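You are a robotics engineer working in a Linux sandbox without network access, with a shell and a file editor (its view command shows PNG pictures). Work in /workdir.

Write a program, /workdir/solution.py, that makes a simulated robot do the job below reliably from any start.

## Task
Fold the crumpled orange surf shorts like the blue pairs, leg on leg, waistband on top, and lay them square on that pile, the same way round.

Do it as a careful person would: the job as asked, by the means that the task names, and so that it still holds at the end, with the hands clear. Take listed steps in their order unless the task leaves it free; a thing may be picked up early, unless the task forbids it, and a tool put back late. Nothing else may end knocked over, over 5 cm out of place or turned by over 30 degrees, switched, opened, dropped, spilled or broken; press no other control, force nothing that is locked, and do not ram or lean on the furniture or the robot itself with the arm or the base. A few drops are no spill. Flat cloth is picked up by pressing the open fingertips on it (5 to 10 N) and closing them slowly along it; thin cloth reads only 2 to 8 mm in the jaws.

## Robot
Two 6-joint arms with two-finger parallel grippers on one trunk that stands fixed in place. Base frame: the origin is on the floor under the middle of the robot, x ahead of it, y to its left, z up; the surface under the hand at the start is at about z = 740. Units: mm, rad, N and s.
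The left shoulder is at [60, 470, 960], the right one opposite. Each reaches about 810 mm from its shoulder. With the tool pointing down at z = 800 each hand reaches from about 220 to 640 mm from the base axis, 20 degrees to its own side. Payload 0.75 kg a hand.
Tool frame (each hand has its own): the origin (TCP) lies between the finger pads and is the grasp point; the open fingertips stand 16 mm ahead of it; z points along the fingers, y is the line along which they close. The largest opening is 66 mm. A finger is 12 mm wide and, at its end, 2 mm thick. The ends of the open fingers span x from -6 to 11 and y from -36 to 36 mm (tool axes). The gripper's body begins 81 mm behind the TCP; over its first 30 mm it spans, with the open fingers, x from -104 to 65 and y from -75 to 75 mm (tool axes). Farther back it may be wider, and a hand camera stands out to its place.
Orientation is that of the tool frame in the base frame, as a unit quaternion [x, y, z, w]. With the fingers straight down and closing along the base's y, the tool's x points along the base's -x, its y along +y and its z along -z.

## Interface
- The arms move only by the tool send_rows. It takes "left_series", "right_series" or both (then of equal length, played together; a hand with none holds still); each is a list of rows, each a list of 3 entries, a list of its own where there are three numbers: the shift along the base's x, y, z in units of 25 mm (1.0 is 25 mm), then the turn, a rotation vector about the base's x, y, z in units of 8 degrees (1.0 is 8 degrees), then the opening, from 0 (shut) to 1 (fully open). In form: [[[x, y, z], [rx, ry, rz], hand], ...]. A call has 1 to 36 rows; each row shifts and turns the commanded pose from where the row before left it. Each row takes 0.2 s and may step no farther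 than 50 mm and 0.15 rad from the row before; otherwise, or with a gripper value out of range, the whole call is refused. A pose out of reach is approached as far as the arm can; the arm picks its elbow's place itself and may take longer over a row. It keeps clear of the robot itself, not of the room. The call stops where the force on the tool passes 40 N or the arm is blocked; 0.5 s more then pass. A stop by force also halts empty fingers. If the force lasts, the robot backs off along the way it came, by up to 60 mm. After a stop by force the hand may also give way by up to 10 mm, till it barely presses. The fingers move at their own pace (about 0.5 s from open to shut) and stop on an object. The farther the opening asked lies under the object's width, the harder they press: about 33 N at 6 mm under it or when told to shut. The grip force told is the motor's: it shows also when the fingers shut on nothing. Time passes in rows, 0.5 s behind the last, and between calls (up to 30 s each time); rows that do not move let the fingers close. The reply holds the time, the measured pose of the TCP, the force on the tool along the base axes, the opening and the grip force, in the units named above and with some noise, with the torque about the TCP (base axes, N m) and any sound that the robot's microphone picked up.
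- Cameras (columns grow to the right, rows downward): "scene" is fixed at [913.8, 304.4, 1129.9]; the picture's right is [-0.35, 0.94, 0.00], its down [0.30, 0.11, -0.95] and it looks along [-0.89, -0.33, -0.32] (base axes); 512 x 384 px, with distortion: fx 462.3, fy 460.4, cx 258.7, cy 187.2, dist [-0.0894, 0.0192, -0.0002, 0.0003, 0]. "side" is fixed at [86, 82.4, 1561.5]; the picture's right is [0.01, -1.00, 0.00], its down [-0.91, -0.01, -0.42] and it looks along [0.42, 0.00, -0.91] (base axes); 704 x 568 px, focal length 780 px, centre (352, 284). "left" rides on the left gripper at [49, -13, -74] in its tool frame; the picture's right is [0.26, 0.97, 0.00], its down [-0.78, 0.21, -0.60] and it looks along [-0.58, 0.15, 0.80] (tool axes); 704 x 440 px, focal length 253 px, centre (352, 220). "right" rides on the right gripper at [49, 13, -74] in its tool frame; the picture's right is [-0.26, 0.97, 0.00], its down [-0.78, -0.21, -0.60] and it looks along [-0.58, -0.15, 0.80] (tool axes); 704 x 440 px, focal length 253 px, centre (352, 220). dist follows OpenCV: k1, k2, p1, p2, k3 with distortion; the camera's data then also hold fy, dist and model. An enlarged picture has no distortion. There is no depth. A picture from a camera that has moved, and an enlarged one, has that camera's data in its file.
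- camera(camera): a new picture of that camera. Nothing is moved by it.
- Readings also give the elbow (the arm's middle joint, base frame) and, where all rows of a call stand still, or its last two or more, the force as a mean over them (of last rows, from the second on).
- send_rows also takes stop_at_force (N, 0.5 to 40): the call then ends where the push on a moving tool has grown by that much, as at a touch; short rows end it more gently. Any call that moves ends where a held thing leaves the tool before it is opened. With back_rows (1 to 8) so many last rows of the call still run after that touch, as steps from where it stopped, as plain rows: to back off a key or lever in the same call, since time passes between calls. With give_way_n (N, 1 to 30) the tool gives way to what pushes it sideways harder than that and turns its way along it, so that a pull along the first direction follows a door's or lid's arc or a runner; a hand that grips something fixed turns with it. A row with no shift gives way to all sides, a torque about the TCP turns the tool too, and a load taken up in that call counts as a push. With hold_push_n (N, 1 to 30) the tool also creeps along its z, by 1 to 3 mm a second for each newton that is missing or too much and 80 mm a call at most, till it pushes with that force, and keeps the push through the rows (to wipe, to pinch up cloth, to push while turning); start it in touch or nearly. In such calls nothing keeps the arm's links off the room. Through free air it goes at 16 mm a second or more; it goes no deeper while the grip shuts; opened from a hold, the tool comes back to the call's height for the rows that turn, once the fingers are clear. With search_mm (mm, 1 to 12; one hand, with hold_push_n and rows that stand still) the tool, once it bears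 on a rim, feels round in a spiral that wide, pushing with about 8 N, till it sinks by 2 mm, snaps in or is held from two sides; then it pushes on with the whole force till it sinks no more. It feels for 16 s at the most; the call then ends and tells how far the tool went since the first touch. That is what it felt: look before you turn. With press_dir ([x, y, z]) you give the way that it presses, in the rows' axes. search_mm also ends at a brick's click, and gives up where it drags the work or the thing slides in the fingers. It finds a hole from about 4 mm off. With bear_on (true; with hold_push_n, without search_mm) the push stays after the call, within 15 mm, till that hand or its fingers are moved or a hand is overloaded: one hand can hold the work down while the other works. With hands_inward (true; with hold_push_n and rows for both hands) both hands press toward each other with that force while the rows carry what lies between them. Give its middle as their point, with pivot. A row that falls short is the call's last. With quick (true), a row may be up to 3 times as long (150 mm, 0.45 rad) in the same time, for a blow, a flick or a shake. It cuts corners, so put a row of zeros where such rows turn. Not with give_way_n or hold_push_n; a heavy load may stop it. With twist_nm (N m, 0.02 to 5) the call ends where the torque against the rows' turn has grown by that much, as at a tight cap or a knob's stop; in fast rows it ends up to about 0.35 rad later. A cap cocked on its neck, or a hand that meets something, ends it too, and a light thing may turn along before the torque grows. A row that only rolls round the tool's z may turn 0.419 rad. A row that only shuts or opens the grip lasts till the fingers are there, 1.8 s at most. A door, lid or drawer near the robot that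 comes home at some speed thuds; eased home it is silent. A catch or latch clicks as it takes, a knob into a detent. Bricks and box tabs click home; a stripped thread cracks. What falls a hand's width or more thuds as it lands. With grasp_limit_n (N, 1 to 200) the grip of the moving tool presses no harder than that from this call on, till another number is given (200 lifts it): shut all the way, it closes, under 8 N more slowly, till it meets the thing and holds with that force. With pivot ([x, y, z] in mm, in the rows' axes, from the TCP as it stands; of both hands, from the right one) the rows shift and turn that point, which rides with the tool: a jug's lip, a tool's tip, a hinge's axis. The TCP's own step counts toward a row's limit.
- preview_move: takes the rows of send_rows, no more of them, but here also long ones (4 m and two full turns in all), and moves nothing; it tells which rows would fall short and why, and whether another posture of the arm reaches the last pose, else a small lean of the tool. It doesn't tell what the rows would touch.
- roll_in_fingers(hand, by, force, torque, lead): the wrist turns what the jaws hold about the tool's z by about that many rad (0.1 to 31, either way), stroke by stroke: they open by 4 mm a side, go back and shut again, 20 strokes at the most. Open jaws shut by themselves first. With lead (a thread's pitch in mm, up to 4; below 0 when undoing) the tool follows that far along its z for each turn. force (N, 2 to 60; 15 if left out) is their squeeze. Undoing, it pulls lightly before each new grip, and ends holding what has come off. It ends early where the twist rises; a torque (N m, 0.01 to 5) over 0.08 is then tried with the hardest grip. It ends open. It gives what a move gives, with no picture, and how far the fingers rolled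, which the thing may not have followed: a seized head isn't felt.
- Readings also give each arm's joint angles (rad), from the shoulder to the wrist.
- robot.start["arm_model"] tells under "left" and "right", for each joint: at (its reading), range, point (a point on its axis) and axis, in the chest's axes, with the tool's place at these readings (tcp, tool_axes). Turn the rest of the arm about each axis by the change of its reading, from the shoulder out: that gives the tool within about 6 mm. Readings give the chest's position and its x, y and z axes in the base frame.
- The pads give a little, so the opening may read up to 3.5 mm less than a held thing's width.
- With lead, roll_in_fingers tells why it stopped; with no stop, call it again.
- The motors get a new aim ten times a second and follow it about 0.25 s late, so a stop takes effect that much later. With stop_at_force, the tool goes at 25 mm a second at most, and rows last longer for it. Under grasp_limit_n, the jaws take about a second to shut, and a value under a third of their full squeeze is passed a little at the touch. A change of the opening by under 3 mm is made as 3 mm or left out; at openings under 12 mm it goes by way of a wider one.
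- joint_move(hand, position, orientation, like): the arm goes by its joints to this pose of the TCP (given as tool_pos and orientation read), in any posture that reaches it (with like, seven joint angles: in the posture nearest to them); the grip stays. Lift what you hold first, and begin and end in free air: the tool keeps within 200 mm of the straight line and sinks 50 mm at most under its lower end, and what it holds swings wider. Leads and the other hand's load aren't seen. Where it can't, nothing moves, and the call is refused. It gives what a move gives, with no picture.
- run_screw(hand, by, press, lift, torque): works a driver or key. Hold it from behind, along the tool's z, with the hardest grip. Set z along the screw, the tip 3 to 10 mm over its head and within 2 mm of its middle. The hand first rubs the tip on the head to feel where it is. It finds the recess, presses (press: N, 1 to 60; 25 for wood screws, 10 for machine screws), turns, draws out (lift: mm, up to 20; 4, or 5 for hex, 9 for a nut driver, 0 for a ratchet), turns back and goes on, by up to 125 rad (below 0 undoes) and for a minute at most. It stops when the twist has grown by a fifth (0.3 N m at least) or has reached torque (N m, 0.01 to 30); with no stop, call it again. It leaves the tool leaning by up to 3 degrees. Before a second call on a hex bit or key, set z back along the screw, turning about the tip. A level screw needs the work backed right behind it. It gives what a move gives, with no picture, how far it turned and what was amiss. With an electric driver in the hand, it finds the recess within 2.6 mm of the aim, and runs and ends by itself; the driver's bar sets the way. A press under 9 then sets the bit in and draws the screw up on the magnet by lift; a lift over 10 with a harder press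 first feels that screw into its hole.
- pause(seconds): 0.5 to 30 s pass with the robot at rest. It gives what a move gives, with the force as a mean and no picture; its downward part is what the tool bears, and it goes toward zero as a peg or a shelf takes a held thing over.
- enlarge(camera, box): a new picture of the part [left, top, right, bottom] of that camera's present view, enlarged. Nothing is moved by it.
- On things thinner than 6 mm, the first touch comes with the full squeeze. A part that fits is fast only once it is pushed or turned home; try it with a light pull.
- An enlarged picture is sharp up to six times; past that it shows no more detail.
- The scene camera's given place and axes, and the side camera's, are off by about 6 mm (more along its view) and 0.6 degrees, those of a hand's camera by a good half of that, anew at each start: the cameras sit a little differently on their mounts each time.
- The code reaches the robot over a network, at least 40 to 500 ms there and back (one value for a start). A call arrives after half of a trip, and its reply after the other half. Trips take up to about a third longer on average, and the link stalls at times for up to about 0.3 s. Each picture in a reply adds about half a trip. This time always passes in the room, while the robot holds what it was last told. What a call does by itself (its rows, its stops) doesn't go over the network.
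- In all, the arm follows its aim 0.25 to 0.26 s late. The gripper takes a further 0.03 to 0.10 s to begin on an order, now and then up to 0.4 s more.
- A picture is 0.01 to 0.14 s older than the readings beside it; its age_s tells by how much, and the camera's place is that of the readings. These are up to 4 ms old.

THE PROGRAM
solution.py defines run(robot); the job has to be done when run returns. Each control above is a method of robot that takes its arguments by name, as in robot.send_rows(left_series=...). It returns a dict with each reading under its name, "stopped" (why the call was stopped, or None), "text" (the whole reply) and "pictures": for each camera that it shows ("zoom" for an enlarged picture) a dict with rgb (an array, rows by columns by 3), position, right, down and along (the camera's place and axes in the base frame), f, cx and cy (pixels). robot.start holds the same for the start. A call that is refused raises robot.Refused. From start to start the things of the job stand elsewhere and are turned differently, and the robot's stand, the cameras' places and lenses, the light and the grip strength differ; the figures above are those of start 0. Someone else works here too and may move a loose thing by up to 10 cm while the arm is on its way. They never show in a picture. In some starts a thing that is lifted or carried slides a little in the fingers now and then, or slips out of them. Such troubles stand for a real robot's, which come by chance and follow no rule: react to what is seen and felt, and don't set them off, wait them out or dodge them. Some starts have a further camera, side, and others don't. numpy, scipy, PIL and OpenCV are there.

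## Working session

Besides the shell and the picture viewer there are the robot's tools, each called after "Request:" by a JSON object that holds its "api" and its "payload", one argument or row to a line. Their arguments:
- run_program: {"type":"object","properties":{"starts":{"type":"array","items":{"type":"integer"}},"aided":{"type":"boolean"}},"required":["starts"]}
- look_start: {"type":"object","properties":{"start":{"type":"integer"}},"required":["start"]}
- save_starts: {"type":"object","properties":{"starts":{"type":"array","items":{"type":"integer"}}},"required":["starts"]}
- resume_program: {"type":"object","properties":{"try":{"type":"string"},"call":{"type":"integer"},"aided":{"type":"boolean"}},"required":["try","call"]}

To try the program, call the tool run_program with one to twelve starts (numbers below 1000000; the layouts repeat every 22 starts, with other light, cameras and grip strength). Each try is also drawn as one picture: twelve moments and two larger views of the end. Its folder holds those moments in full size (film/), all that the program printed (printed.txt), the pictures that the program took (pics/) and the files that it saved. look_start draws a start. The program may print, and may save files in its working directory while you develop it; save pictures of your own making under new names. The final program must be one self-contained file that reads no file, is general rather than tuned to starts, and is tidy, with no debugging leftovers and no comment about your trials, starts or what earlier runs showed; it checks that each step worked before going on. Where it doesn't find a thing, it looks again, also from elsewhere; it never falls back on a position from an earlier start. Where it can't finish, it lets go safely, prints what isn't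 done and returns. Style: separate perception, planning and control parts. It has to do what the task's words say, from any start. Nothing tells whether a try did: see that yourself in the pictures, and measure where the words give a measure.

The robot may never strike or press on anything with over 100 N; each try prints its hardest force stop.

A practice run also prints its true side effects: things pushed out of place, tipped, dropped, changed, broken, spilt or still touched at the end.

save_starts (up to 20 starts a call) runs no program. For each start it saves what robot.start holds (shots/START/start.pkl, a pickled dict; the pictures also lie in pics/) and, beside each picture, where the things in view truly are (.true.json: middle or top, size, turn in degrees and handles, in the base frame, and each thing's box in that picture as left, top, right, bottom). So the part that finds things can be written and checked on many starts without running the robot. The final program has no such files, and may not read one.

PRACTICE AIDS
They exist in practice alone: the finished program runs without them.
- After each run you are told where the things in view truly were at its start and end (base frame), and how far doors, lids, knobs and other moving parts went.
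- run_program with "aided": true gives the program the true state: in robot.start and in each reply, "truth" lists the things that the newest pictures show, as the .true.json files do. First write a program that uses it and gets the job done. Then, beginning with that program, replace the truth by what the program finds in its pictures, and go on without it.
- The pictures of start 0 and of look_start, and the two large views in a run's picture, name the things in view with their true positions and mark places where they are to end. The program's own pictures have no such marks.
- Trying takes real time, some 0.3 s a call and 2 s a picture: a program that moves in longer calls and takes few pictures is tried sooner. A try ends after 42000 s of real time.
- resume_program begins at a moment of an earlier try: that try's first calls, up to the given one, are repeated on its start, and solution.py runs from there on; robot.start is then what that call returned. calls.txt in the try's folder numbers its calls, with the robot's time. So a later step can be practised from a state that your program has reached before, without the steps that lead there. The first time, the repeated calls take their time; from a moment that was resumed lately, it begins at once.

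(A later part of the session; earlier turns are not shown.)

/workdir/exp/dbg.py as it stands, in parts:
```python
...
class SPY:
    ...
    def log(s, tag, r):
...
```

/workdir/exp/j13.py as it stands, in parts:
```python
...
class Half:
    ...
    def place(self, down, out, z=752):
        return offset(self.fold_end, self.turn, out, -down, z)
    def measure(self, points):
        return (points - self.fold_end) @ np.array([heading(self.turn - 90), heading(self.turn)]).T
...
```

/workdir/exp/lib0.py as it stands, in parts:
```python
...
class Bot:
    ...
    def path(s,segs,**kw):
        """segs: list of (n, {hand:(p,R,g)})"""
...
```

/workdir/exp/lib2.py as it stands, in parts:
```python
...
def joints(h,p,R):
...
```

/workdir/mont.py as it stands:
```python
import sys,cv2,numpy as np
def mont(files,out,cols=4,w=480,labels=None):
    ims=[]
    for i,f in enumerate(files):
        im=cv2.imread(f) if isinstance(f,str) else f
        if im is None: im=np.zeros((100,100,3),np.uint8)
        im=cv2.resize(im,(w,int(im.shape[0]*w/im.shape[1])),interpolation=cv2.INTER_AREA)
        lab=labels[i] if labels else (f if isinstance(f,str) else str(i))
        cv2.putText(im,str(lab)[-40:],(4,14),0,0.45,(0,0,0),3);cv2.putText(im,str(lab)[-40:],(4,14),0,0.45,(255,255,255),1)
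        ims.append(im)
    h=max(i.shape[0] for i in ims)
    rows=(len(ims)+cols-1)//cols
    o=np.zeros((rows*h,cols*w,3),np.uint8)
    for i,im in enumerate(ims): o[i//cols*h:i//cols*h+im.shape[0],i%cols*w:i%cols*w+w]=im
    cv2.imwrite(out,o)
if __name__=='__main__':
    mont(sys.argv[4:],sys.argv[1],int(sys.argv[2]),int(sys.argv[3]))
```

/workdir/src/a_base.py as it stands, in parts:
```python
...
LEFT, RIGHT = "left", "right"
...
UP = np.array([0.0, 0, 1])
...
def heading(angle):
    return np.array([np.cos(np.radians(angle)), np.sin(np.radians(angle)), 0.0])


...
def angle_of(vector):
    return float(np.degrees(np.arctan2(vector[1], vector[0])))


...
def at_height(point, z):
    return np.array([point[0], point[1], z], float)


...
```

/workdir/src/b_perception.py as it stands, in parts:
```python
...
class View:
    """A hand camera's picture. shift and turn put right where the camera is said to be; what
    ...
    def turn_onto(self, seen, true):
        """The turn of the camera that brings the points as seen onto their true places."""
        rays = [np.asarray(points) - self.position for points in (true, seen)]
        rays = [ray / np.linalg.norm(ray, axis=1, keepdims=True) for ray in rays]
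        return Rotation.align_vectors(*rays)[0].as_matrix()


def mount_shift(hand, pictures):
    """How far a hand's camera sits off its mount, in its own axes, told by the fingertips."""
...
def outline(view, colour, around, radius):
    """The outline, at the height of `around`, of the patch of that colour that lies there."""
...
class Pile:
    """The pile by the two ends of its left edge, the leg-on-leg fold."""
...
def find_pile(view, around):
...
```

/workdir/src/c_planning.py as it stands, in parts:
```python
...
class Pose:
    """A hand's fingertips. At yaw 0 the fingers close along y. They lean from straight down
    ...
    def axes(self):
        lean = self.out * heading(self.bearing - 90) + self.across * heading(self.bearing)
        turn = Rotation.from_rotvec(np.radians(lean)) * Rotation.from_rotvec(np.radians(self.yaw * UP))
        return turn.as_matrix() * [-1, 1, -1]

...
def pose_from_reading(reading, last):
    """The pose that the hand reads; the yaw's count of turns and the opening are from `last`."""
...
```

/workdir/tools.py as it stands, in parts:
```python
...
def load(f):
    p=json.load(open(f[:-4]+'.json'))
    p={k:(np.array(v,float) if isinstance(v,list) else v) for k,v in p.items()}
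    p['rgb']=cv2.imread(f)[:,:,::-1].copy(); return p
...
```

```bash
cd /workdir; cat > tmp/up.py <<'E'
import sys; sys.path.insert(0,'.')
from tools import *
from scipy.spatial.transform import Rotation as Rot
ims=[];labs=[]
for s in sys.argv[2:]:
    R=f'runs/{sys.argv[1]}_start{s}'; L=[json.loads(l) for l in open(R+'/log.jsonl')]
    cams=[d for d in L if d['tag']=='cam right']; F=sorted(glob.glob(R+'/pics/*right.png'))[-len(cams):]; last=None; k=0; prev=None
    for d in L:
        if 'right_tool_pos' in d: last=d
        if d['tag']=='cam right':
            if last and last['right_opening']<15 and last['left_opening']<15 and last['right_tool_pos'][2]<900:
                for f in (F[k-1],F[k]): ims.append(cv2.imread(f)); labs.append(f"{s} {f[-13:-10]} {last['right_opening']}")
            k+=1
mont(ims,'tmp/a1.png',6,270,labs)
E
python tmp/up.py 034 21 13 7 0 14 4 6 18 19
```

```text
(no output)
```

View /workdir/tmp/a1.png

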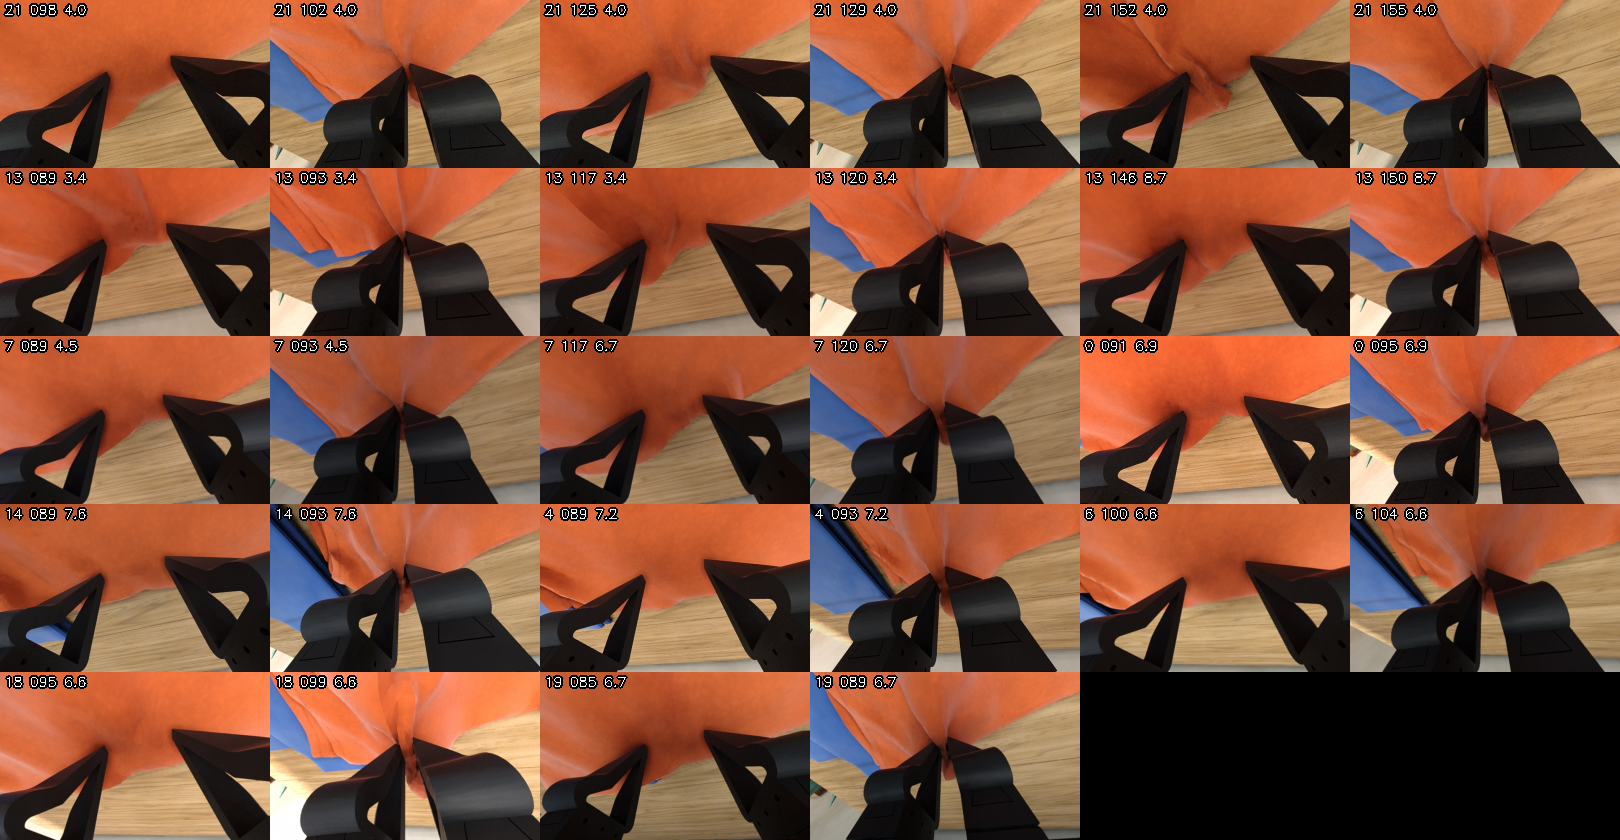

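```bash
cd /workdir; for r in 022 030 031 032 033; do for d in runs/${r}_start*; do s=${d##*start}; echo -n "$r-$s: "; grep -o 'shut [0-9.]* \[[^]]*\]; up [0-9.]* \[[^]]*\]; hang [0-9.]* \[[^]]*\]; \(\[[^]]*\]\)\?' $d/printed.txt | tail -1 | sed 's/\(shut\|up\|hang\) [0-9.]*/\1/g' | tr '\n' ' '; python - $d <<'E'
import sys,json,numpy as np
try:
    L=[json.loads(l) for l in open(sys.argv[1]+'/log.jsonl')]; t=[x for d in L for x in d.get('truth',[]) if x['name'].startswith('orange')][-1]; c=np.array(t['own_corners'])
    print('dO %.0f dW %.0f open %.2f top %.0f'%(np.linalg.norm(c[0]-c[1]),np.linalg.norm((c[2]-c[3])[:2]),t['lies_open'],t['top_z']))
except Exception as e: print()
E
done; done | grep shut
```

```text
022-0: shut [6.6, 8.3]; up [3.4, 7.7]; hang [3.4, 7.4]; [ 286 -295, 296 -328, 186 -341, 167 -391, 13 -344 z 808 788 ] dO 31 dW 14 open 0.29 top 822
022-10: shut [4.0, 10.6]; up [3.8, 6.8]; hang [3.8, 6.8]; [ 299 -274, 290 -287, 177 -336, 160 -378, 9 -339 z 832 794 ] dO 42 dW 12 open 0.29 top 815
022-12: shut [8.5, 6.9]; up [6.9, 6.4]; hang [7.1, 6.2]; [ 304 -289, 304 -323, 162 -331, 162 -379, 10 -355 z 828 793 ] dO 33 dW 2 open 0.29 top 815
022-15: shut [4.0, 4.2]; up [3.4, 3.6]; hang [3.4, 3.6]; [ 279 -276, 103 -197, 121 -347, 144 -391, -8 -326 z 804 773 ] dO 254 dW 215 open 0.34 top 822
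022-17: shut [7.8, 8.4]; up [3.7, 7.8]; hang [3.7, 7.4]; [ 283 -185, 303 -212, 127 -266, 136 -301, -15 -255 z 817 810 ] dO 25 dW 18 open 0.29 top 817
022-18: shut [4.3, 6.6]; up [4.3, 3.9]; hang [3.9, 3.5]; [ 263 -311, 220 -306, 118 -330, 153 -373, -14 -389 z 815 748 ] dO 160 dW 94 open 0.31 top 811
022-3: shut [7.8, 10.4]; up [3.4, 7.0]; hang [3.4, 7.0]; [ 303 -251, 309 -287, 165 -292, 162 -344, 4 -295 z 802 792 ] dO 22 dW 13 open 0.30 top 818
022-5: shut [9.6, 9.6]; up [7.2, 8.4]; hang [7.2, 7.0]; [ 302 -306, 283 -299, 186 -328, 184 -372, 20 -342 z 836 780 ] dO 57 dW 12 open 0.27 top 819
022-6: shut [6.3, 6.6]; up [2.1, 4.5]; hang [2.1, 4.2]; [ 297 -282, 241 -293, 185 -306, 200 -356, 20 -342 z 833 747 ] dO 84 dW 22 open 0.29 top 812
022-7: shut [4.3, 8.5]; up [4.2, 7.9]; hang [4.2, 7.7]; [ 270 -264, 53 -200, 117 -335, 168 -398, 8 -370 z 805 764 ] dO 237 dW 249 open 0.34 top 835
022-8: shut [5.8, 7.8]; up [4.1, 7.1]; hang [4.1, 6.8]; [ 309 -259, 293 -274, 163 -328, 156 -369, 0 -324 z 834 824 ] dO 23 dW 9 open 0.29 top 815
032-1: shut [6.5, 6.7]; up [3.2, 6.5]; hang [3.2, 6.3]; [ 42 -152, 46 -174, -85 -237, -93 -226, -249 -182 ] dO 25 dW 7 open 0.31 top 816
032-13: shut [8.4, 7.2]; up [2.3, 4.6]; hang [2.3, 4.2]; [ 39 -160, -265 -200, -185 -232, -91 -207, -262 -152 ] dO 471 dW 365 open 0.45 top 823
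032-14: shut [6.4, 7.0]; up [2.2, 6.7]; hang [2.2, 6.4]; [ 16 -131, 19 -200, -60 -222, -53 -212, -229 -194 ] dO 85 dW 18 open 0.27 top 829
032-15: shut [6.6, 9.0]; up [3.6, 8.4]; hang [3.6, 8.2]; [ 17 -102, 39 -183, -97 -231, -98 -212, -251 -160 ] dO 92 dW 10 open 0.28 top 838
032-2: shut [11.6, 7.0]; up [10.8, 6.2]; hang [10.1, 6.1]; [ 39 -150, 32 -186, -86 -230, -73 -225, -239 -178 ] dO 36 dW 15 open 0.29 top 811
032-20: shut [3.6, 8.6]; up [3.6, 7.9]; hang [3.6, 7.9]; [ 22 -143, 37 -180, -74 -234, -84 -223, -246 -178 ] dO 52 dW 9 open 0.29 top 815
032-21: shut [6.8, 6.8]; up [5.4, 4.3]; hang [5.4, 4.3]; [ 38 -133, 2 -193, -114 -239, -98 -239, -270 -186 ] dO 70 dW 20 open 0.31 top 813
032-6: shut [12.2, 21.0]; up [15.4, 20.6]; hang [0.0, 0.0]; [ -73 -243, -104 -228, -80 -239, -87 -211, -249 -213 ] dO 34 dW 7 open 0.45 top 788
032-7: shut [3.4, 7.7]; up [3.3, 7.6]; hang [3.3, 7.3]; [ 36 -173, 23 -207, -67 -223, -46 -218, -217 -186 ] dO 47 dW 19 open 0.27 top 823
032-9: shut [3.6, 7.6]; up [3.4, 7.1]; hang [3.4, 7.1]; [ 42 -144, 25 -193, -111 -238, -118 -238, -272 -181 ] dO 53 dW 8 open 0.31 top 819
033-0: shut [3.5, 10.9]; up [3.5, 8.3]; hang [3.5, 6.9]; [ 23 -158, 33 -172, -110 -213, -112 -184, -265 -123 ] dO 27 dW 13 open 0.29 top 820
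033-11: shut [4.2, 9.1]; up [4.2, 6.8]; hang [4.2, 6.5]; [ 26 -178, 19 -211, -87 -210, -93 -188, -257 -155 ] dO 19 dW 8 open 0.29 top 815
033-13: shut [6.5, 7.6]; up [2.3, 6.1]; hang [2.3, 5.3]; [ 35 -98, -206 -224, -168 -240, -76 -189, -256 -156 ] dO 296 dW 344 open 0.41 top 826
033-14: shut [7.8, 7.0]; up [6.2, 6.4]; hang [6.2, 6.4]; [ 17 -130, 12 -198, -120 -216, -101 -204, -266 -143 ] dO 86 dW 18 open 0.29 top 822
033-15: shut [5.2, 9.0]; up [3.6, 6.8]; hang [3.6, 3.6]; [ 57 -156, -166 -229, -174 -241, -118 -207, -275 -149 ] dO 324 dW 232 open 0.40 top 819
033-18: shut [7.8, 7.4]; up [3.5, 6.6]; hang [3.5, 5.1]; [ 19 -190, -3 -231, -74 -212, -74 -203, -245 -157 ] dO 41 dW 9 open 0.28 top 813
033-19: shut [8.4, 9.0]; up [6.5, 7.6]; hang [6.5, 7.3]; [ 15 -211, -7 -239, -58 -215, -64 -205, -233 -171 ] dO 44 dW 6 open 0.27 top 815
033-4: shut [8.5, 7.0]; up [6.8, 6.8]; hang [3.5, 6.8]; [ 30 -175, 7 -211, -53 -187, -63 -203, -233 -158 ] dO 45 dW 25 open 0.29 top 811
033-6: shut [7.0, 12.6]; up [3.8, 8.8]; hang [3.8, 8.4]; [ 42 -163, -189 -221, -182 -235, -66 -201, -228 -157 ] dO 350 dW 373 open 0.45 top 814
033-7: shut [7.9, 8.2]; up [5.0, 8.1]; hang [5.1, 7.7]; [ 44 -159, 35 -173, -114 -225, -115 -208, -260 -144 ] dO 17 dW 40 open 0.30 top 811
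```

```bash
cd /workdir; cat > tmp/gather.py <<'E'
import sys,json,glob,numpy as np
from scipy.spatial.transform import Rotation as Rot
I=lambda v:' '.join('%4.0f'%x for x in np.ravel(v))
tip=lambda d,h:np.array(d[h+'_tool_pos'])+16*Rot.from_quat(d[h+'_orientation']).as_matrix()[:,2]
for R in sorted(glob.glob(sys.argv[1])):
    L=[json.loads(l) for l in open(R+'/log.jsonl')]; T=None; was=66; show=0
    for d in L:
        t=[x for x in d.get('truth',[]) if x['name'].startswith('orange')]; old=T
        if t: T=t[0]
        if 'right_tool_pos' in d:
            h,c=tip(d,'right'),tip(d,'left'); op=d['right_opening']
            if show: print('-> up',op,d['right_grip_force']); show=0
            if op<15 and was>15 and T and T['lies_open']>.38 and h[0]>430 and h[2]<790 and abs(c[1]-h[1])<140:
                P=lambda t:np.array(t['own_corners']+[t['neck']])[:,:2]; D=P(T)-P(old); A=Rot.from_quat(d['right_orientation']).as_matrix()
                print('%-12s'%R[5:],'dO',I(D[0]),I(D[1]),'dW',I(D[2]),I(D[3]),'dN',I(D[4]),'| H',I(h),'roll %.1f'%np.degrees(A[2,1]),'F',I(d['right_force']),'T',d['right_ft_torque'],'op',op,end=' '); show=1
            was=op
E
python tmp/gather.py 'runs/03[34]_start*'
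```

```text
033_start0   dO   51   36   52   41 dW   -6   -9   -6  -16 dN   -6  -22 | H  539  -56  744 roll 2.0 F   -6   -1   14 T [0.14, -0.15, 0.04] op 10.9 -> up 8.3 24.3
033_start11  dO   50   38   47   39 dW    5   -7   10  -15 dN   12  -19 | H  555  -50  746 roll 1.6 F    2    4   14 T [-0.01, 0.07, -0.03] op 9.1 -> up 6.8 15.7
033_start13  dO   19   37   14   15 dW   -7   -5    3  -17 dN    4  -22 | H  574 -157  745 roll 2.1 F    2    4   16 T [0.05, 0.1, -0.01] op 7.6 -> up 6.1 12.4
033_start14  dO   33   24   35   82 dW   -9   -7   -1  -17 dN    2  -22 | H  535  -83  745 roll 2.5 F    3    4   15 T [0.07, 0.1, 0.01] op 7.0 -> up 6.4 15.8
033_start15  dO   40   26   41   50 dW  -14   -3  -12  -13 dN  -10  -23 | H  544  -70  745 roll 1.7 F   -1    0   16 T [-0.02, 0.02, 0.03] op 9.0 -> up 6.8 17.9
033_start18  dO    9   23   15   20 dW   -2  -15    0  -18 dN    1  -21 | H  509  -80  745 roll 2.5 F    1    3   16 T [0.0, -0.03, 0.08] op 7.4 -> up 6.6 18.9
033_start19  dO   20   29   18   25 dW    0   -9    1  -12 dN    2  -15 | H  524  -64  748 roll 2.5 F    2    6   14 T [-0.07, 0.24, 0.03] op 9.0 -> up 7.6 19.6
033_start21  dO   29   26   30   27 dW  -12   -4  -14   -7 dN  -11  -21 | H  550  -78  745 roll 1.9 F   -2   -2   15 T [0.03, 0.11, 0.02] op 7.9 -> up 3.2 7.9
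033_start21  dO   47   28   46   15 dW   -8    3  -10    1 dN   -9  -17 | H  574  -69  749 roll 2.4 F   -2    2   17 T [0.11, 0.02, 0.05] op 7.2 -> up 4.3 33.4
033_start4   dO   25   32   29  -11 dW    6  -16    7  -18 dN    7  -18 | H  498  -46  743 roll 2.1 F    1    4   13 T [-0.03, 0.0, 0.02] op 7.0 -> up 6.8 14.7
033_start6   dO   20   24   17   28 dW   -4   -6    0  -11 dN    4  -18 | H  510  -69  745 roll 2.2 F   -2    2   14 T [-0.07, -0.01, 0.03] op 4.2 -> up 3.8 33.0
033_start6   dO   29   23   16   40 dW    1    8    3    8 dN    7   -7 | H  514  -66  745 roll 2.8 F    1    6   16 T [0.09, -0.02, 0.03] op 12.6 -> up 8.8 31.8
033_start7   dO   21   32   25   29 dW  -11   -9   -8  -16 dN  -10  -22 | H  518  -92  743 roll 2.2 F   -4   -2   14 T [0.07, -0.01, -0.09] op 8.2 -> up 8.1 15.6
033_start9   dO   25   34   26   34 dW    2   -4    3   -9 dN    7  -14 | H  528  -40  747 roll 2.2 F    0    4   14 T [-0.03, 0.11, 0.06] op 7.1 -> up 4.8 31.6
034_start0   dO    9   37   13   17 dW    0  -28    3  -35 dN    4  -34 | H  528 -218  745 roll 2.3 F   -1    3   16 T [0.07, -0.14, -0.01] op 8.2 -> up 6.9 12.9
034_start13  dO   13   25    5    9 dW   -9   -4   -8  -12 dN   -8  -17 | H  591 -161  745 roll 2.1 F   -7   -1   15 T [0.14, 0.08, -0.01] op 6.1 -> up 3.4 23.7
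034_start13  dO   14   22   12   12 dW   -3   -1   -2   -1 dN    0   -7 | H  588 -179  744 roll 2.3 F    0    1   16 T [0.02, 0.04, -0.03] op 8.0 -> up 3.4 24.6
034_start13  dO    8   22   17   17 dW   -8   -7   -2  -17 dN    4  -22 | H  589 -178  744 roll 2.5 F    3    3   18 T [-0.03, 0.15, -0.06] op 8.7 -> up 8.7 24.2
034_start14  dO   15   26   13   21 dW   -7  -12   -5  -20 dN   -5  -20 | H  488 -104  743 roll 2.2 F    0    0   16 T [0.07, 0.15, -0.02] op 8.1 -> up 7.6 15.9
034_start15  dO   20   39   19   33 dW   -4  -23   -3  -31 dN    1  -30 | H  501 -195  744 roll 1.9 F    0   -1   16 T [0.0, 0.0, 0.14] op 8.0 -> up 7.0 14.4
034_start18  dO   18   38    9   13 dW   -6  -20   -3  -24 dN   -2  -32 | H  506 -205  745 roll 2.3 F   -5    3   17 T [0.04, 0.1, 0.03] op 7.8 -> up 6.6 15.4
034_start19  dO   14   35   15   17 dW   -2  -18   -1  -20 dN   -1  -21 | H  510  -90  746 roll 2.2 F   -3   -1   15 T [0.02, 0.02, 0.04] op 7.6 -> up 6.7 17.8
034_start21  dO   18   27   11   21 dW  -16   -9  -12  -19 dN  -12  -27 | H  518 -103  741 roll 1.8 F    3    2   14 T [0.09, 0.08, 0.0] op 4.0 -> up 4.0 8.7
034_start21  dO   21   24   18   13 dW  -17   -5   -9  -15 dN   -7  -29 | H  543 -116  742 roll 1.8 F   -5   -5   17 T [0.05, 0.07, 0.02] op 4.0 -> up 4.0 32.6
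034_start21  dO   33   24   17    9 dW  -22  -11  -19  -17 dN  -13  -37 | H  548 -117  744 roll 2.1 F    0    1   18 T [0.03, 0.11, -0.01] op 4.0 -> up 4.0 32.5
034_start4   dO   11   25   23    9 dW    0  -15   -2  -18 dN   -1  -24 | H  487  -94  744 roll 2.1 F    1    2   16 T [-0.1, 0.02, 0.09] op 8.0 -> up 7.2 27.6
034_start6   dO   29   38   28   15 dW   -8   -4   -9   -7 dN   -7  -21 | H  477  -48  746 roll 2.6 F   -3    0   16 T [-0.01, 0.0, 0.05] op 8.0 -> up 6.6 14.6
034_start7   dO   16   36   14   29 dW  -13  -12   -6  -25 dN   -7  -26 | H  519 -183  742 roll 1.5 F   -2   -5   18 T [0.0, -0.03, 0.04] op 4.6 -> up 4.5 32.9
034_start7   dO   15   36   10   21 dW  -14  -11  -14  -13 dN  -13  -28 | H  530 -197  743 roll 2.4 F   -0   -0   18 T [0.11, -0.02, 0.05] op 9.5 -> up 6.7 24.4
034_start9   dO   21   39   19   28 dW   -3  -10    1  -21 dN    3  -20 | H  518  -42  748 roll 2.2 F   -0    3   14 T [-0.02, 0.02, 0.08] op 7.3 -> up 6.9 19.8
```

```bash
cd /workdir; python - <<'E'
import json,glob
for R in sorted(glob.glob('runs/034_start*')):
    L=[json.loads(l) for l in open(R+'/log.jsonl')]
    for h in ('right','left'):
        print(R[5:],h[0],' '.join('%.1f/%.0f'%(d[h+'_opening'],d[h+'_grip_force']) if d[h+'_opening']<15 else '.' for d in L if h+'_opening' in d).replace('. ','').strip('.'))
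E
```

```text
034_start0 r 4.0/33 3.8/33 3.8/32 8.2/17 6.9/13 6.9/13 6.9/13 6.9/13 6.9/13 6.9/13 6.9/13 6.9/13 
034_start0 l 4.2/30 4.2/30 4.2/30 4.0/29 8.3/32 7.7/29 7.2/27 3.0/33 
034_start11 r 1.5/22 1.5/22 1.5/22 
034_start11 l 3.8/22 3.8/22 3.8/22 3.4/22 
034_start13 r 4.6/24 4.6/24 4.2/24 6.1/18 3.4/24 8.0/23 3.4/25 8.7/24 8.7/24 8.4/24 7.2/22 7.2/21 7.2/22 7.2/21 7.2/22 7.2/22 
034_start13 l 4.9/24 4.9/24 4.9/24 4.9/24 7.2/4 3.4/24 5.3/4 3.4/24 5.3/16 4.2/23 4.2/24 3.4/24 
034_start14 r 5.3/20 5.3/20 5.0/18 8.1/18 7.6/16 7.3/16 7.3/15 7.3/16 7.3/15 7.3/15 7.0/15 7.0/15 
034_start14 l 4.8/29 4.8/29 4.8/29 4.5/29 8.1/9 3.9/29 3.9/29 3.6/29 
034_start15 r 6.2/10 4.8/22 4.4/22 8.0/17 7.0/14 7.0/15 6.8/14 6.8/14 6.8/14 6.8/15 6.8/14 6.8/15 
034_start15 l 7.0/2 3.2/20 3.2/20 3.2/20 6.4/9 4.8/22 4.4/22 4.0/22 
034_start18 r 4.3/33 4.3/33 3.9/33 7.8/19 6.6/15 6.6/15 5.1/33 5.1/33 5.1/33 5.1/33 5.1/33 5.1/33 
034_start18 l 4.7/21 4.7/22 4.7/21 4.7/21 6.2/5 3.1/33 3.1/33 3.1/34 
034_start19 r 6.3/9 5.2/21 4.6/21 7.6/20 6.7/18 6.5/17 6.3/17 6.3/17 6.3/17 6.5/17 6.5/17 6.5/18 
034_start19 l 6.5/3 6.5/2 6.3/2 4.2/21 3.8/21 3.6/21 3.6/21 3.6/21 
034_start21 r 4.3/20 4.0/33 3.6/33 4.0/10 4.0/9 4.0/33 4.0/33 4.0/33 4.0/32 
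034_start21 l 3.2/33 4.3/33 4.3/33 4.3/33 4.0/33 8.3/31 3.6/33 6.5/21 3.6/32 7.9/10 6.5/5 
034_start4 r 4.5/33 4.0/33 3.8/33 8.0/29 7.2/28 7.0/27 7.2/27 7.2/26 7.2/27 7.2/28 7.2/27 7.2/27 
034_start4 l 4.2/10 4.2/10 4.2/10 4.0/9 8.8/30 7.0/25 7.0/25 7.0/24 
034_start6 r 3.8/33 3.8/33 3.8/33 8.0/18 6.6/15 6.6/15 6.6/15 6.6/15 6.6/15 6.6/14 6.6/15 6.6/15 
034_start6 l 4.5/31 4.5/31 4.5/31 4.2/31 10.8/31 10.5/30 10.1/30 8.0/21 
034_start7 r 6.2/23 5.9/22 5.4/20 4.6/33 4.5/33 9.5/33 6.7/24 6.7/24 6.7/24 6.7/24 6.7/24 6.7/23 6.7/25 6.6/24 
034_start7 l 3.4/28 3.4/28 3.4/28 3.1/28 8.7/28 8.0/25 8.5/33 7.6/30 7.5/30 3.4/33 
034_start9 r 3.1/32 2.9/32 2.9/32 7.3/21 6.9/20 6.7/19 6.3/18 6.3/18 6.3/18 6.3/18 6.3/18 6.3/18 
034_start9 l 3.6/30 3.6/29 3.6/29 3.4/28 4.4/32 4.2/32 4.2/32 4.0/32 
```

```bash
cd /workdir; cat > wt.py <<'E'
"""wt.py RUN cols starts: the left camera's watch views"""
import sys
from tools import *
ims=[];labs=[]
for s in sys.argv[3:]:
    s,*sel=s.split(':'); R=f'runs/{sys.argv[1]}_start{s}'; A=sorted(glob.glob(R+'/pics/*left.png')); pos=lambda f:np.array(json.load(open(f[:-4]+'.json'))['position'])
    F=[f for f in A if pos(f)[1]<-20 and pos(f)[2]>1050]
    for f in ([F[int(i)] for i in sel[0].split(',')] if sel else F):
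        ims.append(cv2.imread(f)); labs.append(s+' '+f[-13:-9]+str(pos(f).round()))
mont(ims,'tmp/a1.png',int(sys.argv[2]),1600//int(sys.argv[2]),labs)
E
python wt.py 034 4 0 19 6 13
```

```text
(no output)
```

View /workdir/tmp/a1.png

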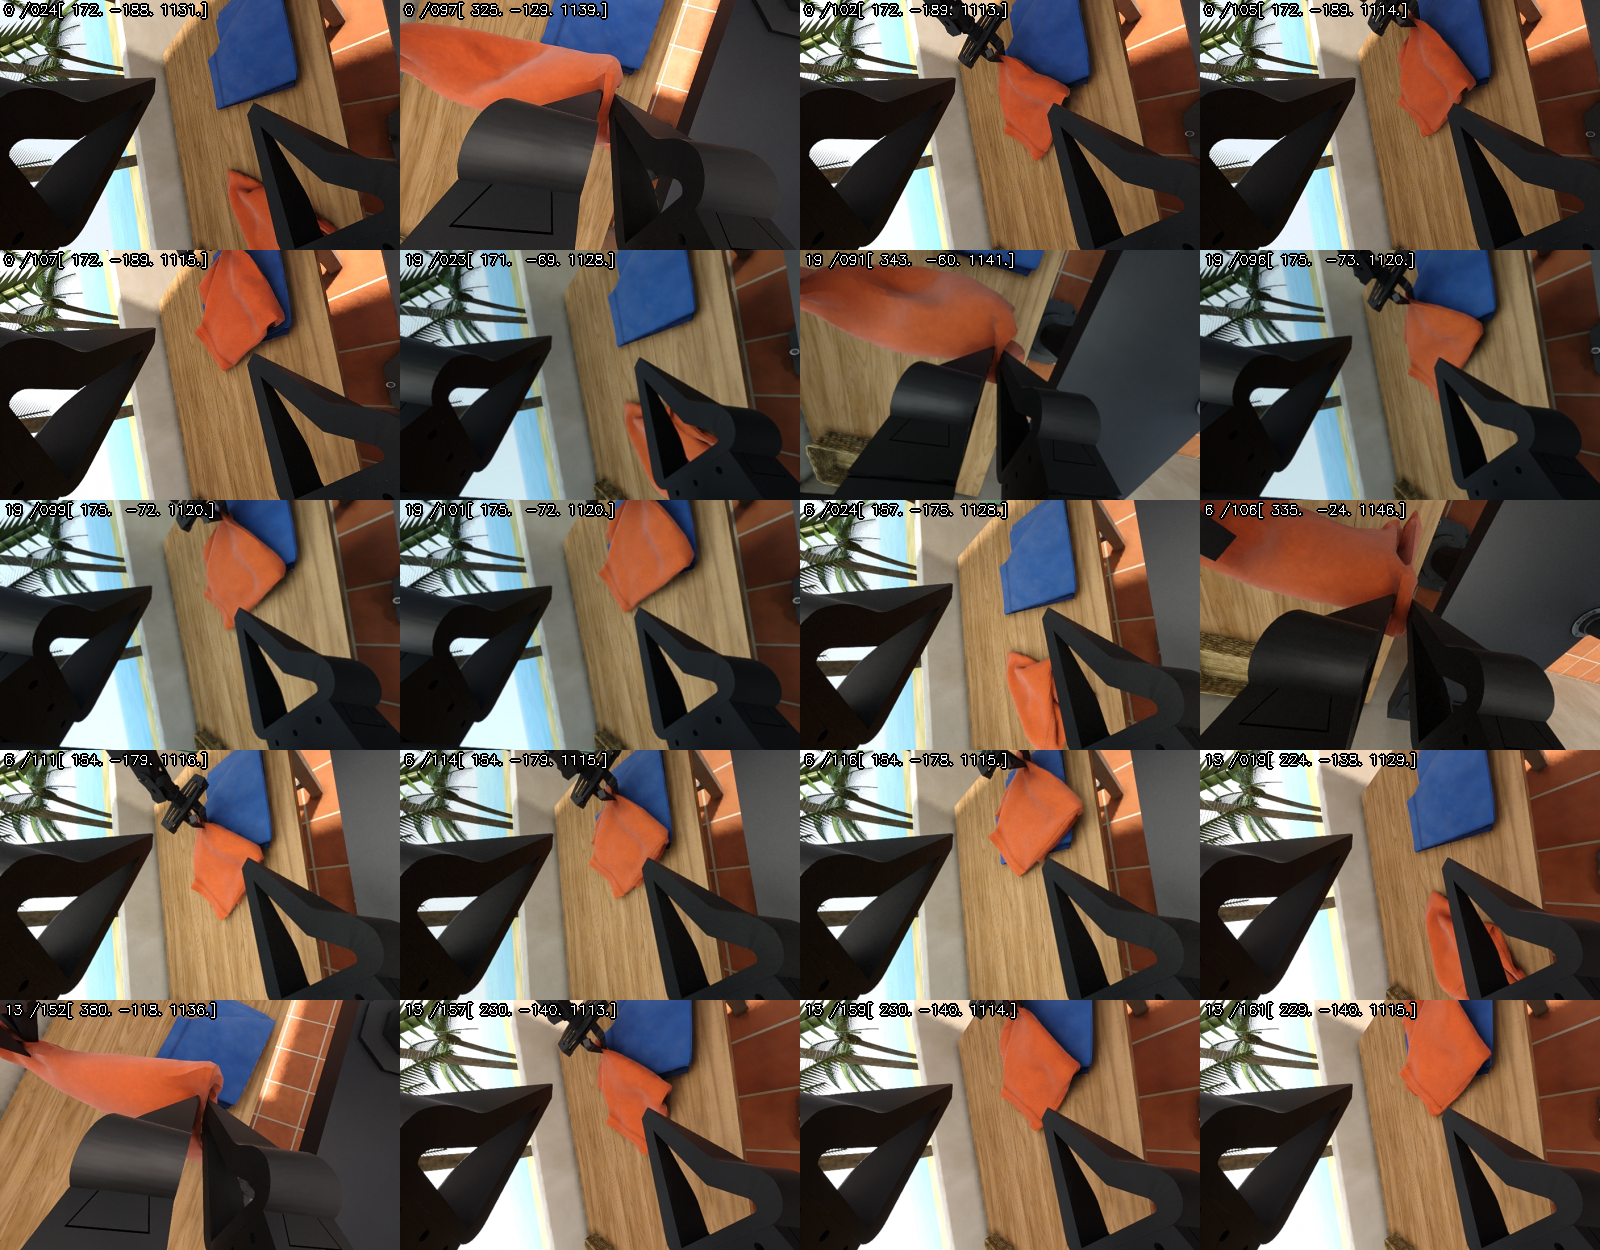

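```bash
cd /workdir; cat > tmp/edge.py <<'E'
import sys; sys.path.insert(0,'.')
from tools import load,glob,json,np
exec(''.join(open(f).read() for f in sorted(glob.glob('src/[a-d]_*.py'))))
I=lambda v:' '.join('%4.0f'%x for x in np.ravel(v))
def find_left_edge(view, guess):
    rim = outline(view, orange, guess.place(140, 120, 780), 110)
    for _ in range(3):
        along, across = guess.measure(rim).T
        ends=[rim[np.argmin(np.where((along>a)&(along<b),across,np.inf))] for a,b in ((30,90),(190,300))]
        turn=angle_of(ends[1]-ends[0]); near=ends[0]+((guess.near-ends[0])@heading(turn))*heading(turn)
        guess=Pile(near,near+270*heading(turn))
    return guess
E_=[]
for R in sorted(glob.glob('runs/03[34]_start*')):
    L=[json.loads(l) for l in open(R+'/log.jsonl')]; b=None; A=sorted(glob.glob(R+'/pics/*left.png')); k=0; T=None; turn=None; last=None
    mount=mount_shift(LEFT,[load(A[1]),load(A[0])]); 
    for d in L:
        for t in d.get('truth',[]):
            if t['name'].startswith('orange'): T=t
            if 'blue' in t['name'] and t['centre'][2]>758: b=t
        if 'right_tool_pos' in d: last=d
        if d['tag']!='cam left': continue
        k+=1; p=load(A[k])
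        if not(p['position'][1]<-20 and p['position'][2]>1050 and p['position'][0]<260): continue
        a=b['yaw']+90; n=np.array(b['centre'],float)-139*heading(a)+158.5*heading(a+90); P=Pile(at_height(n,764),at_height(n+278*heading(a),770))
        if turn is None:
            v=View(p,mount); seen=find_pile(v,P.place(139,120,0)); turn=v.turn_onto([seen.near,seen.far],[P.near,P.far]); continue
        h=pose_from_reading(last,Pose(RIGHT,UP,0)).tip; N=np.array(T['neck']); th=angle_of(N-h)-44; g=h-30*heading(th)+225*heading(th+90)
        if th>35 or T['lies_open']>.33: continue
        e=find_left_edge(View(p,mount,turn,P.near[0]-60),Pile(g,g+270*heading(th))); box=np.array(T['corners']); C=box[np.argmin(e.measure(box)@[1,1])]
        print('%-12s'%R[5:],'h',I(P.measure(h)),'turn %.0f by HN %.0f by CN %.0f'%(e.turn-a,th-a,angle_of(N-C)-a),'grip',I(e.measure(h)),'N',I(e.measure(N)),'C',I(e.measure(C)))
E
python tmp/edge.py
```

```text
033_start0   h  140  217 turn 39 by HN 30 by CN 29 grip   -6  205 N  251   24 C   23  -16
033_start0   h   77  256 turn 27 by HN 18 by CN 19 grip   -2  201 N  256   14 C   20  -17
033_start0   h   30  250 turn 14 by HN 7 by CN 8 grip    2  201 N  254   11 C   16  -14
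033_start11  h  142  192 turn 25 by HN 26 by CN 20 grip   33  239 N  259   16 C   30   -7
033_start11  h   76  232 turn 16 by HN 16 by CN 11 grip   30  233 N  261   10 C   26  -12
033_start11  h   35  248 turn 10 by HN 10 by CN 5 grip   31  232 N  261    7 C   26  -13
033_start14  h  143  207 turn 30 by HN 28 by CN 27 grip   20  229 N  268   10 C   33   -3
033_start14  h   80  225 turn 13 by HN 14 by CN 13 grip   34  230 N  268   -4 C   34   -3
033_start14  h   33  230 turn 8 by HN 5 by CN 5 grip   22  225 N  271    2 C   33   -8
033_start18  h  126  200 turn 30 by HN 31 by CN 29 grip   35  230 N  252   11 C   13    4
033_start18  h   67  243 turn 25 by HN 22 by CN 21 grip   21  217 N  252   12 C   10   -4
033_start18  h   37  246 turn 20 by HN 15 by CN 14 grip   12  212 N  249   17 C    4   -7
033_start19  h   70  261 turn 29 by HN 21 by CN 16 grip   -2  219 N  242   42 C   19  -10
033_start19  h   39  253 turn 21 by HN 13 by CN 9 grip   -3  214 N  238   40 C    9   -9
033_start4   h  136  213 turn 29 by HN 30 by CN 25 grip   34  223 N  245   12 C   16   -3
033_start4   h   76  256 turn 22 by HN 19 by CN 16 grip   15  211 N  247   15 C   15  -12
033_start4   h   31  246 turn 11 by HN 7 by CN 5 grip   10  203 N  244   13 C   10  -14
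033_start7   h  145  174 turn 12 by HN 33 by CN 31 grip  109  233 N  241  -48 C   30   24
033_start7   h   84  228 turn 22 by HN 21 by CN 19 grip   29  217 N  257   -2 C   29  -10
033_start7   h   32  254 turn 25 by HN 13 by CN 14 grip  -16  200 N  262   22 C   31  -23
034_start0   h  140  201 turn 35 by HN 28 by CN 27 grip    3  227 N  267   27 C   34   -3
034_start0   h   81  236 turn 23 by HN 19 by CN 19 grip   11  226 N  267   17 C   32   -3
034_start13  h   98  228 turn 40 by HN 31 by CN 31 grip   -6  213 N  267   23 C   56   -9
034_start14  h  141  172 turn 29 by HN 23 by CN 25 grip    7  220 N  279    6 C   23   -9
034_start14  h   80  184 turn 10 by HN 7 by CN 9 grip   19  223 N  281   -6 C   22   -7
034_start15  h   83  242 turn 41 by HN 26 by CN 28 grip  -33  178 N  248   28 C   20  -28
034_start18  h  130  200 turn 39 by HN 34 by CN 34 grip   11  216 N  260   14 C   22   -4
034_start18  h   73  237 turn 28 by HN 25 by CN 25 grip   18  214 N  256    8 C   19   -2
034_start19  h  132  180 turn 28 by HN 23 by CN 24 grip   10  218 N  268    9 C   17  -10
034_start19  h   71  210 turn 16 by HN 12 by CN 12 grip   13  215 N  266    5 C   16  -11
034_start4   h  137  201 turn 40 by HN 31 by CN 34 grip   -4  205 N  265   14 C    9  -14
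034_start4   h   77  245 turn 29 by HN 20 by CN 24 grip   -6  199 N  264   10 C    4  -15
034_start6   h  128  176 turn 32 by HN 30 by CN 32 grip   24  215 N  260   -1 C    6    3
034_start6   h   69  233 turn 25 by HN 23 by CN 26 grip   18  206 N  257   -1 C   -0    1
034_start7   h  146  200 turn 31 by HN 33 by CN 32 grip   38  225 N  270  -15 C   49  -10
034_start7   h   84  245 turn 28 by HN 19 by CN 19 grip   -8  211 N  274   19 C   49  -20
034_start9   h  129  202 turn 39 by HN 33 by CN 35 grip   10  222 N  268   13 C   26   -3
034_start9   h   68  245 turn 33 by HN 23 by CN 26 grip   -7  210 N  266   22 C   21   -9
```

```bash
cd /workdir; cat exp/lib2.py | sed -n '/def joints/,/^def /p' | head -30; python - <<'E'
import json,glob
import pickle
s=pickle.load(open('shots/0/start.pkl','rb')); print([ (j['at'],j['range']) for j in s['arm_model']['right']['joints']] if 'joints' in s['arm_model']['right'] else s['arm_model']['right'])
E
```

```text
def joints(h,p,R):
    w=np.asarray(p)-199.7*R[:,2]-SH[h]; psi=np.arctan2(w[1],w[0]); r=np.hypot(w[0],w[1]); d=min(np.linalg.norm(w),605.8)
    el=np.arctan2(w[2],r)-np.arccos((d*d+300**2-305.9**2)/(2*d*300))
    f=np.array([np.cos(psi)*np.cos(el),np.sin(psi)*np.cos(el),np.sin(el)]); y=np.array([-np.sin(psi),np.cos(psi),0]); u=np.cross(f,y)
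    z=R[:,2]; q5=np.arccos(np.clip(f@z,-1,1)); q4=np.arctan2(z@y,-z@u)
    if abs(q4)>2.6: q4-=np.pi*np.sign(q4); q5=-q5
    a=np.cos(q4)*y+np.sin(q4)*u
    q6=np.arctan2(-np.cross(a,R[:,1])@z,a@R[:,1])
    return np.linalg.norm(w),np.degrees([q4,q5,q6])
class Bot:
    def __init__(s,robot):
        s.r=robot; s.last=robot.start; s.q={}; s.f=open('log.jsonl','w'); s.tr=None; s.blue=None; s.quiet=True
        for h in SH: s.sync(h,1.0 if s.last[h+'_opening']>30 else 0.0)
        s.log('start',s.last)
    def sync(s,h,g):
        R=Rot.from_quat(s.last[h+'_orientation']).as_matrix(); z=R[:,2]; p=np.array(s.last[h+'_tool_pos'])+TIP*z
        b=ang(p-SH[h]); t=np.degrees(np.arccos(np.clip(-z[2],-1,1)))*hd(ang(z)); q=pose(p,0,t@hd(b),t@hd(b+90),g)
        q[3]=wrap(ang(-(tiltm(h,q).T@R)[:,0]),b); s.q[h]=q
    def tip(s,h): return np.array(s.last[h+'_tool_pos'])+TIP*Rot.from_quat(s.last[h+'_orientation']).as_matrix()[:,2]
    def log(s,tag,r):
        t=[x for x in r.get('truth',[]) if x['name'].startswith('orange')]
        if t: s.tr=t[0]
        t=[x for x in r.get('truth',[]) if 'blue' in x['name'] and x['centre'][2]>758]
        if t: s.blue=t[0]
        d={k:v for k,v in r.items() if k not in('pictures','text','arm_model')}; d['tag']=tag; d['wall']=time.time(); d['aim']=dict(s.q)
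        s.f.write(json.dumps(d,default=lambda o:o.tolist())+'\n'); s.f.flush()
    def cam(s,*cs):
        for c in cs: r=s.r.camera(camera=c); s.log('cam '+c,r)
        return r['pictures'][c]
    def plan(s,segs,reach,m=1):
{'at': [0.94876, 0.4845, 0.0, 1.08106, 0.0, 1.59959, 0.94265], 'range': [[-3.05433, 3.05433], [-1.81514, 1.22173], [0.0, 0.0], [0.03491, 3.10669], [-3.05433, 3.05433], [-1.8326, 2.19911], [-3.05433, 3.05433]], 'point': [[60.0, -470.0, -48.1], [60.0, -470.0, 0.0], [60.0, -470.0, 0.0], [172.1, -313.6, 237.7], [288.7, -151.1, 238.8], [346.9, -69.8, 239.3], [345.5, -71.8, 134.6]], 'axis': [[0.0, 0.0, 1.0], [-0.8127, 0.5827, 0.0], [0.0, 0.0, 0.0], [-0.8127, 0.5827, 0.0], [0.5827, 0.8127, 0.0052], [-0.8127, 0.5827, 0.0], [-0.0137, -0.0192, -0.9997]], 'slides': [False, False, False, False, False, False, False], 'tcp': [344.3, -73.6, 39.6], 'tool_axes': [[-0.9999, -0.0053, 0.013], [-0.0055, 0.9998, -0.0191], [-0.0129, -0.0192, -0.9997]]}
```

```bash
cd /workdir; cat > tmp/hv.py <<'E'
import sys; sys.path.insert(0,'.'); sys.path.insert(0,'exp')
import lib2,glob
from tools import load
exec(''.join(open(f).read() for f in sorted(glob.glob('src/[a-d]_*.py'))))
AX=np.array([[0.2565,0.9666,0.0],[-0.775,0.2062,-0.5974],[-0.5776,0.1525,0.8021]])
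def cam(p):
    R=p.axes; m=np.array([1,1 if p.hand==LEFT else -1,1]); return p.tip-16*R[:,2]+R@(np.array([48.8,-12.8,-73.6])*m), AX*m*np.array([[m[1]],[1],[1]])@R.T
def free(f):
    im=load(f)['rgb']; bad=(im.max(2)<75)&(np.arange(440)[:,None]>130); bad=cv2.morphologyEx(bad.astype(np.uint8),cv2.MORPH_OPEN,np.ones((5,5)))
    # distances in angle
    u,v=np.meshgrid(np.arange(-40,744,4),np.arange(-40,480,4)); out=(u<0)|(u>703)|(v<0)|(v>439); b=out|(bad[np.clip(v,0,439),np.clip(u,0,703)]>0)
    d=np.stack([(u-352)/253,(v-220)/253,np.ones_like(u)],-1); d/=np.linalg.norm(d,axis=2,keepdims=True)
    from scipy.spatial import cKDTree
    return cKDTree(d[b]),cKDTree(d[~b])
M={'shut':free('runs/034_start7/pics/120_right.png'),'open':free('runs/034_start7/pics/117_right.png')}
def margin(p,pts,m):
    c,A=cam(p); d=(pts-c)@A.T; d/=np.linalg.norm(d,axis=1,keepdims=True); return np.degrees((M[m][0].query(d)[0]-M[m][1].query(d)[0]).min())
def pts(e):
    n=e+495; P=[(280,n),(470,n),(280,n-250),(560,n-280),(590,n-470),(280,n-440),(297,e),(575,e),(400,n),(520,n-140)]; return np.array([(x,y,755) for x,y in P],float)
def pose(v,e): return Pose(RIGHT,np.array([v[0],e+v[1],v[2]]),v[3],v[4],v[5])
def score(v,m,E=(-251,-151)):
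    s=[]
    for e in E:
        p=pose(v,e); w,q=lib2.joints(RIGHT,p.tip-16*p.axes[:,2],p.axes)
        s.append(margin(p,pts(e),m)-max(0,w-575)*.3-max(0,q[1]-112)-max(0,20-q[1])-max(0,abs(q[0])-70)-max(0,215-v[0])*.2)
    return min(s)
from scipy.optimize import differential_evolution as de
print('old',[round(margin(Pose(RIGHT,np.array([200.,-120,1220]),15,10,-15),pts(-251),m),1) for m in M])
for m in M:
    r=de(lambda v:-score(v,m),[(200,450),(0,260),(1100,1350),(-60,90),(0,70),(-50,50)],seed=1,maxiter=60,popsize=12,polish=False); p=pose(r.x,-251); print(m,r.x.round(),-r.fun,cam(p)[0].round(),lib2.joints(RIGHT,p.tip-16*p.axes[:,2],p.axes))
E
python tmp/hv.py
```

```text
old [np.float64(2.6), np.float64(2.6)]
shut [ 219.  110. 1265.   17.   38.    9.] 6.195062303970362 [ 157. -195. 1327.] (np.float64(528.2244160667024), array([ 12.9,  86.9, -43. ]))
open [ 218.   27. 1251.   -7.   29.   13.] 5.223239456389048 [ 164. -253. 1334.] (np.float64(512.8261833050911), array([ 18.9,  98.7, -58.4]))
```

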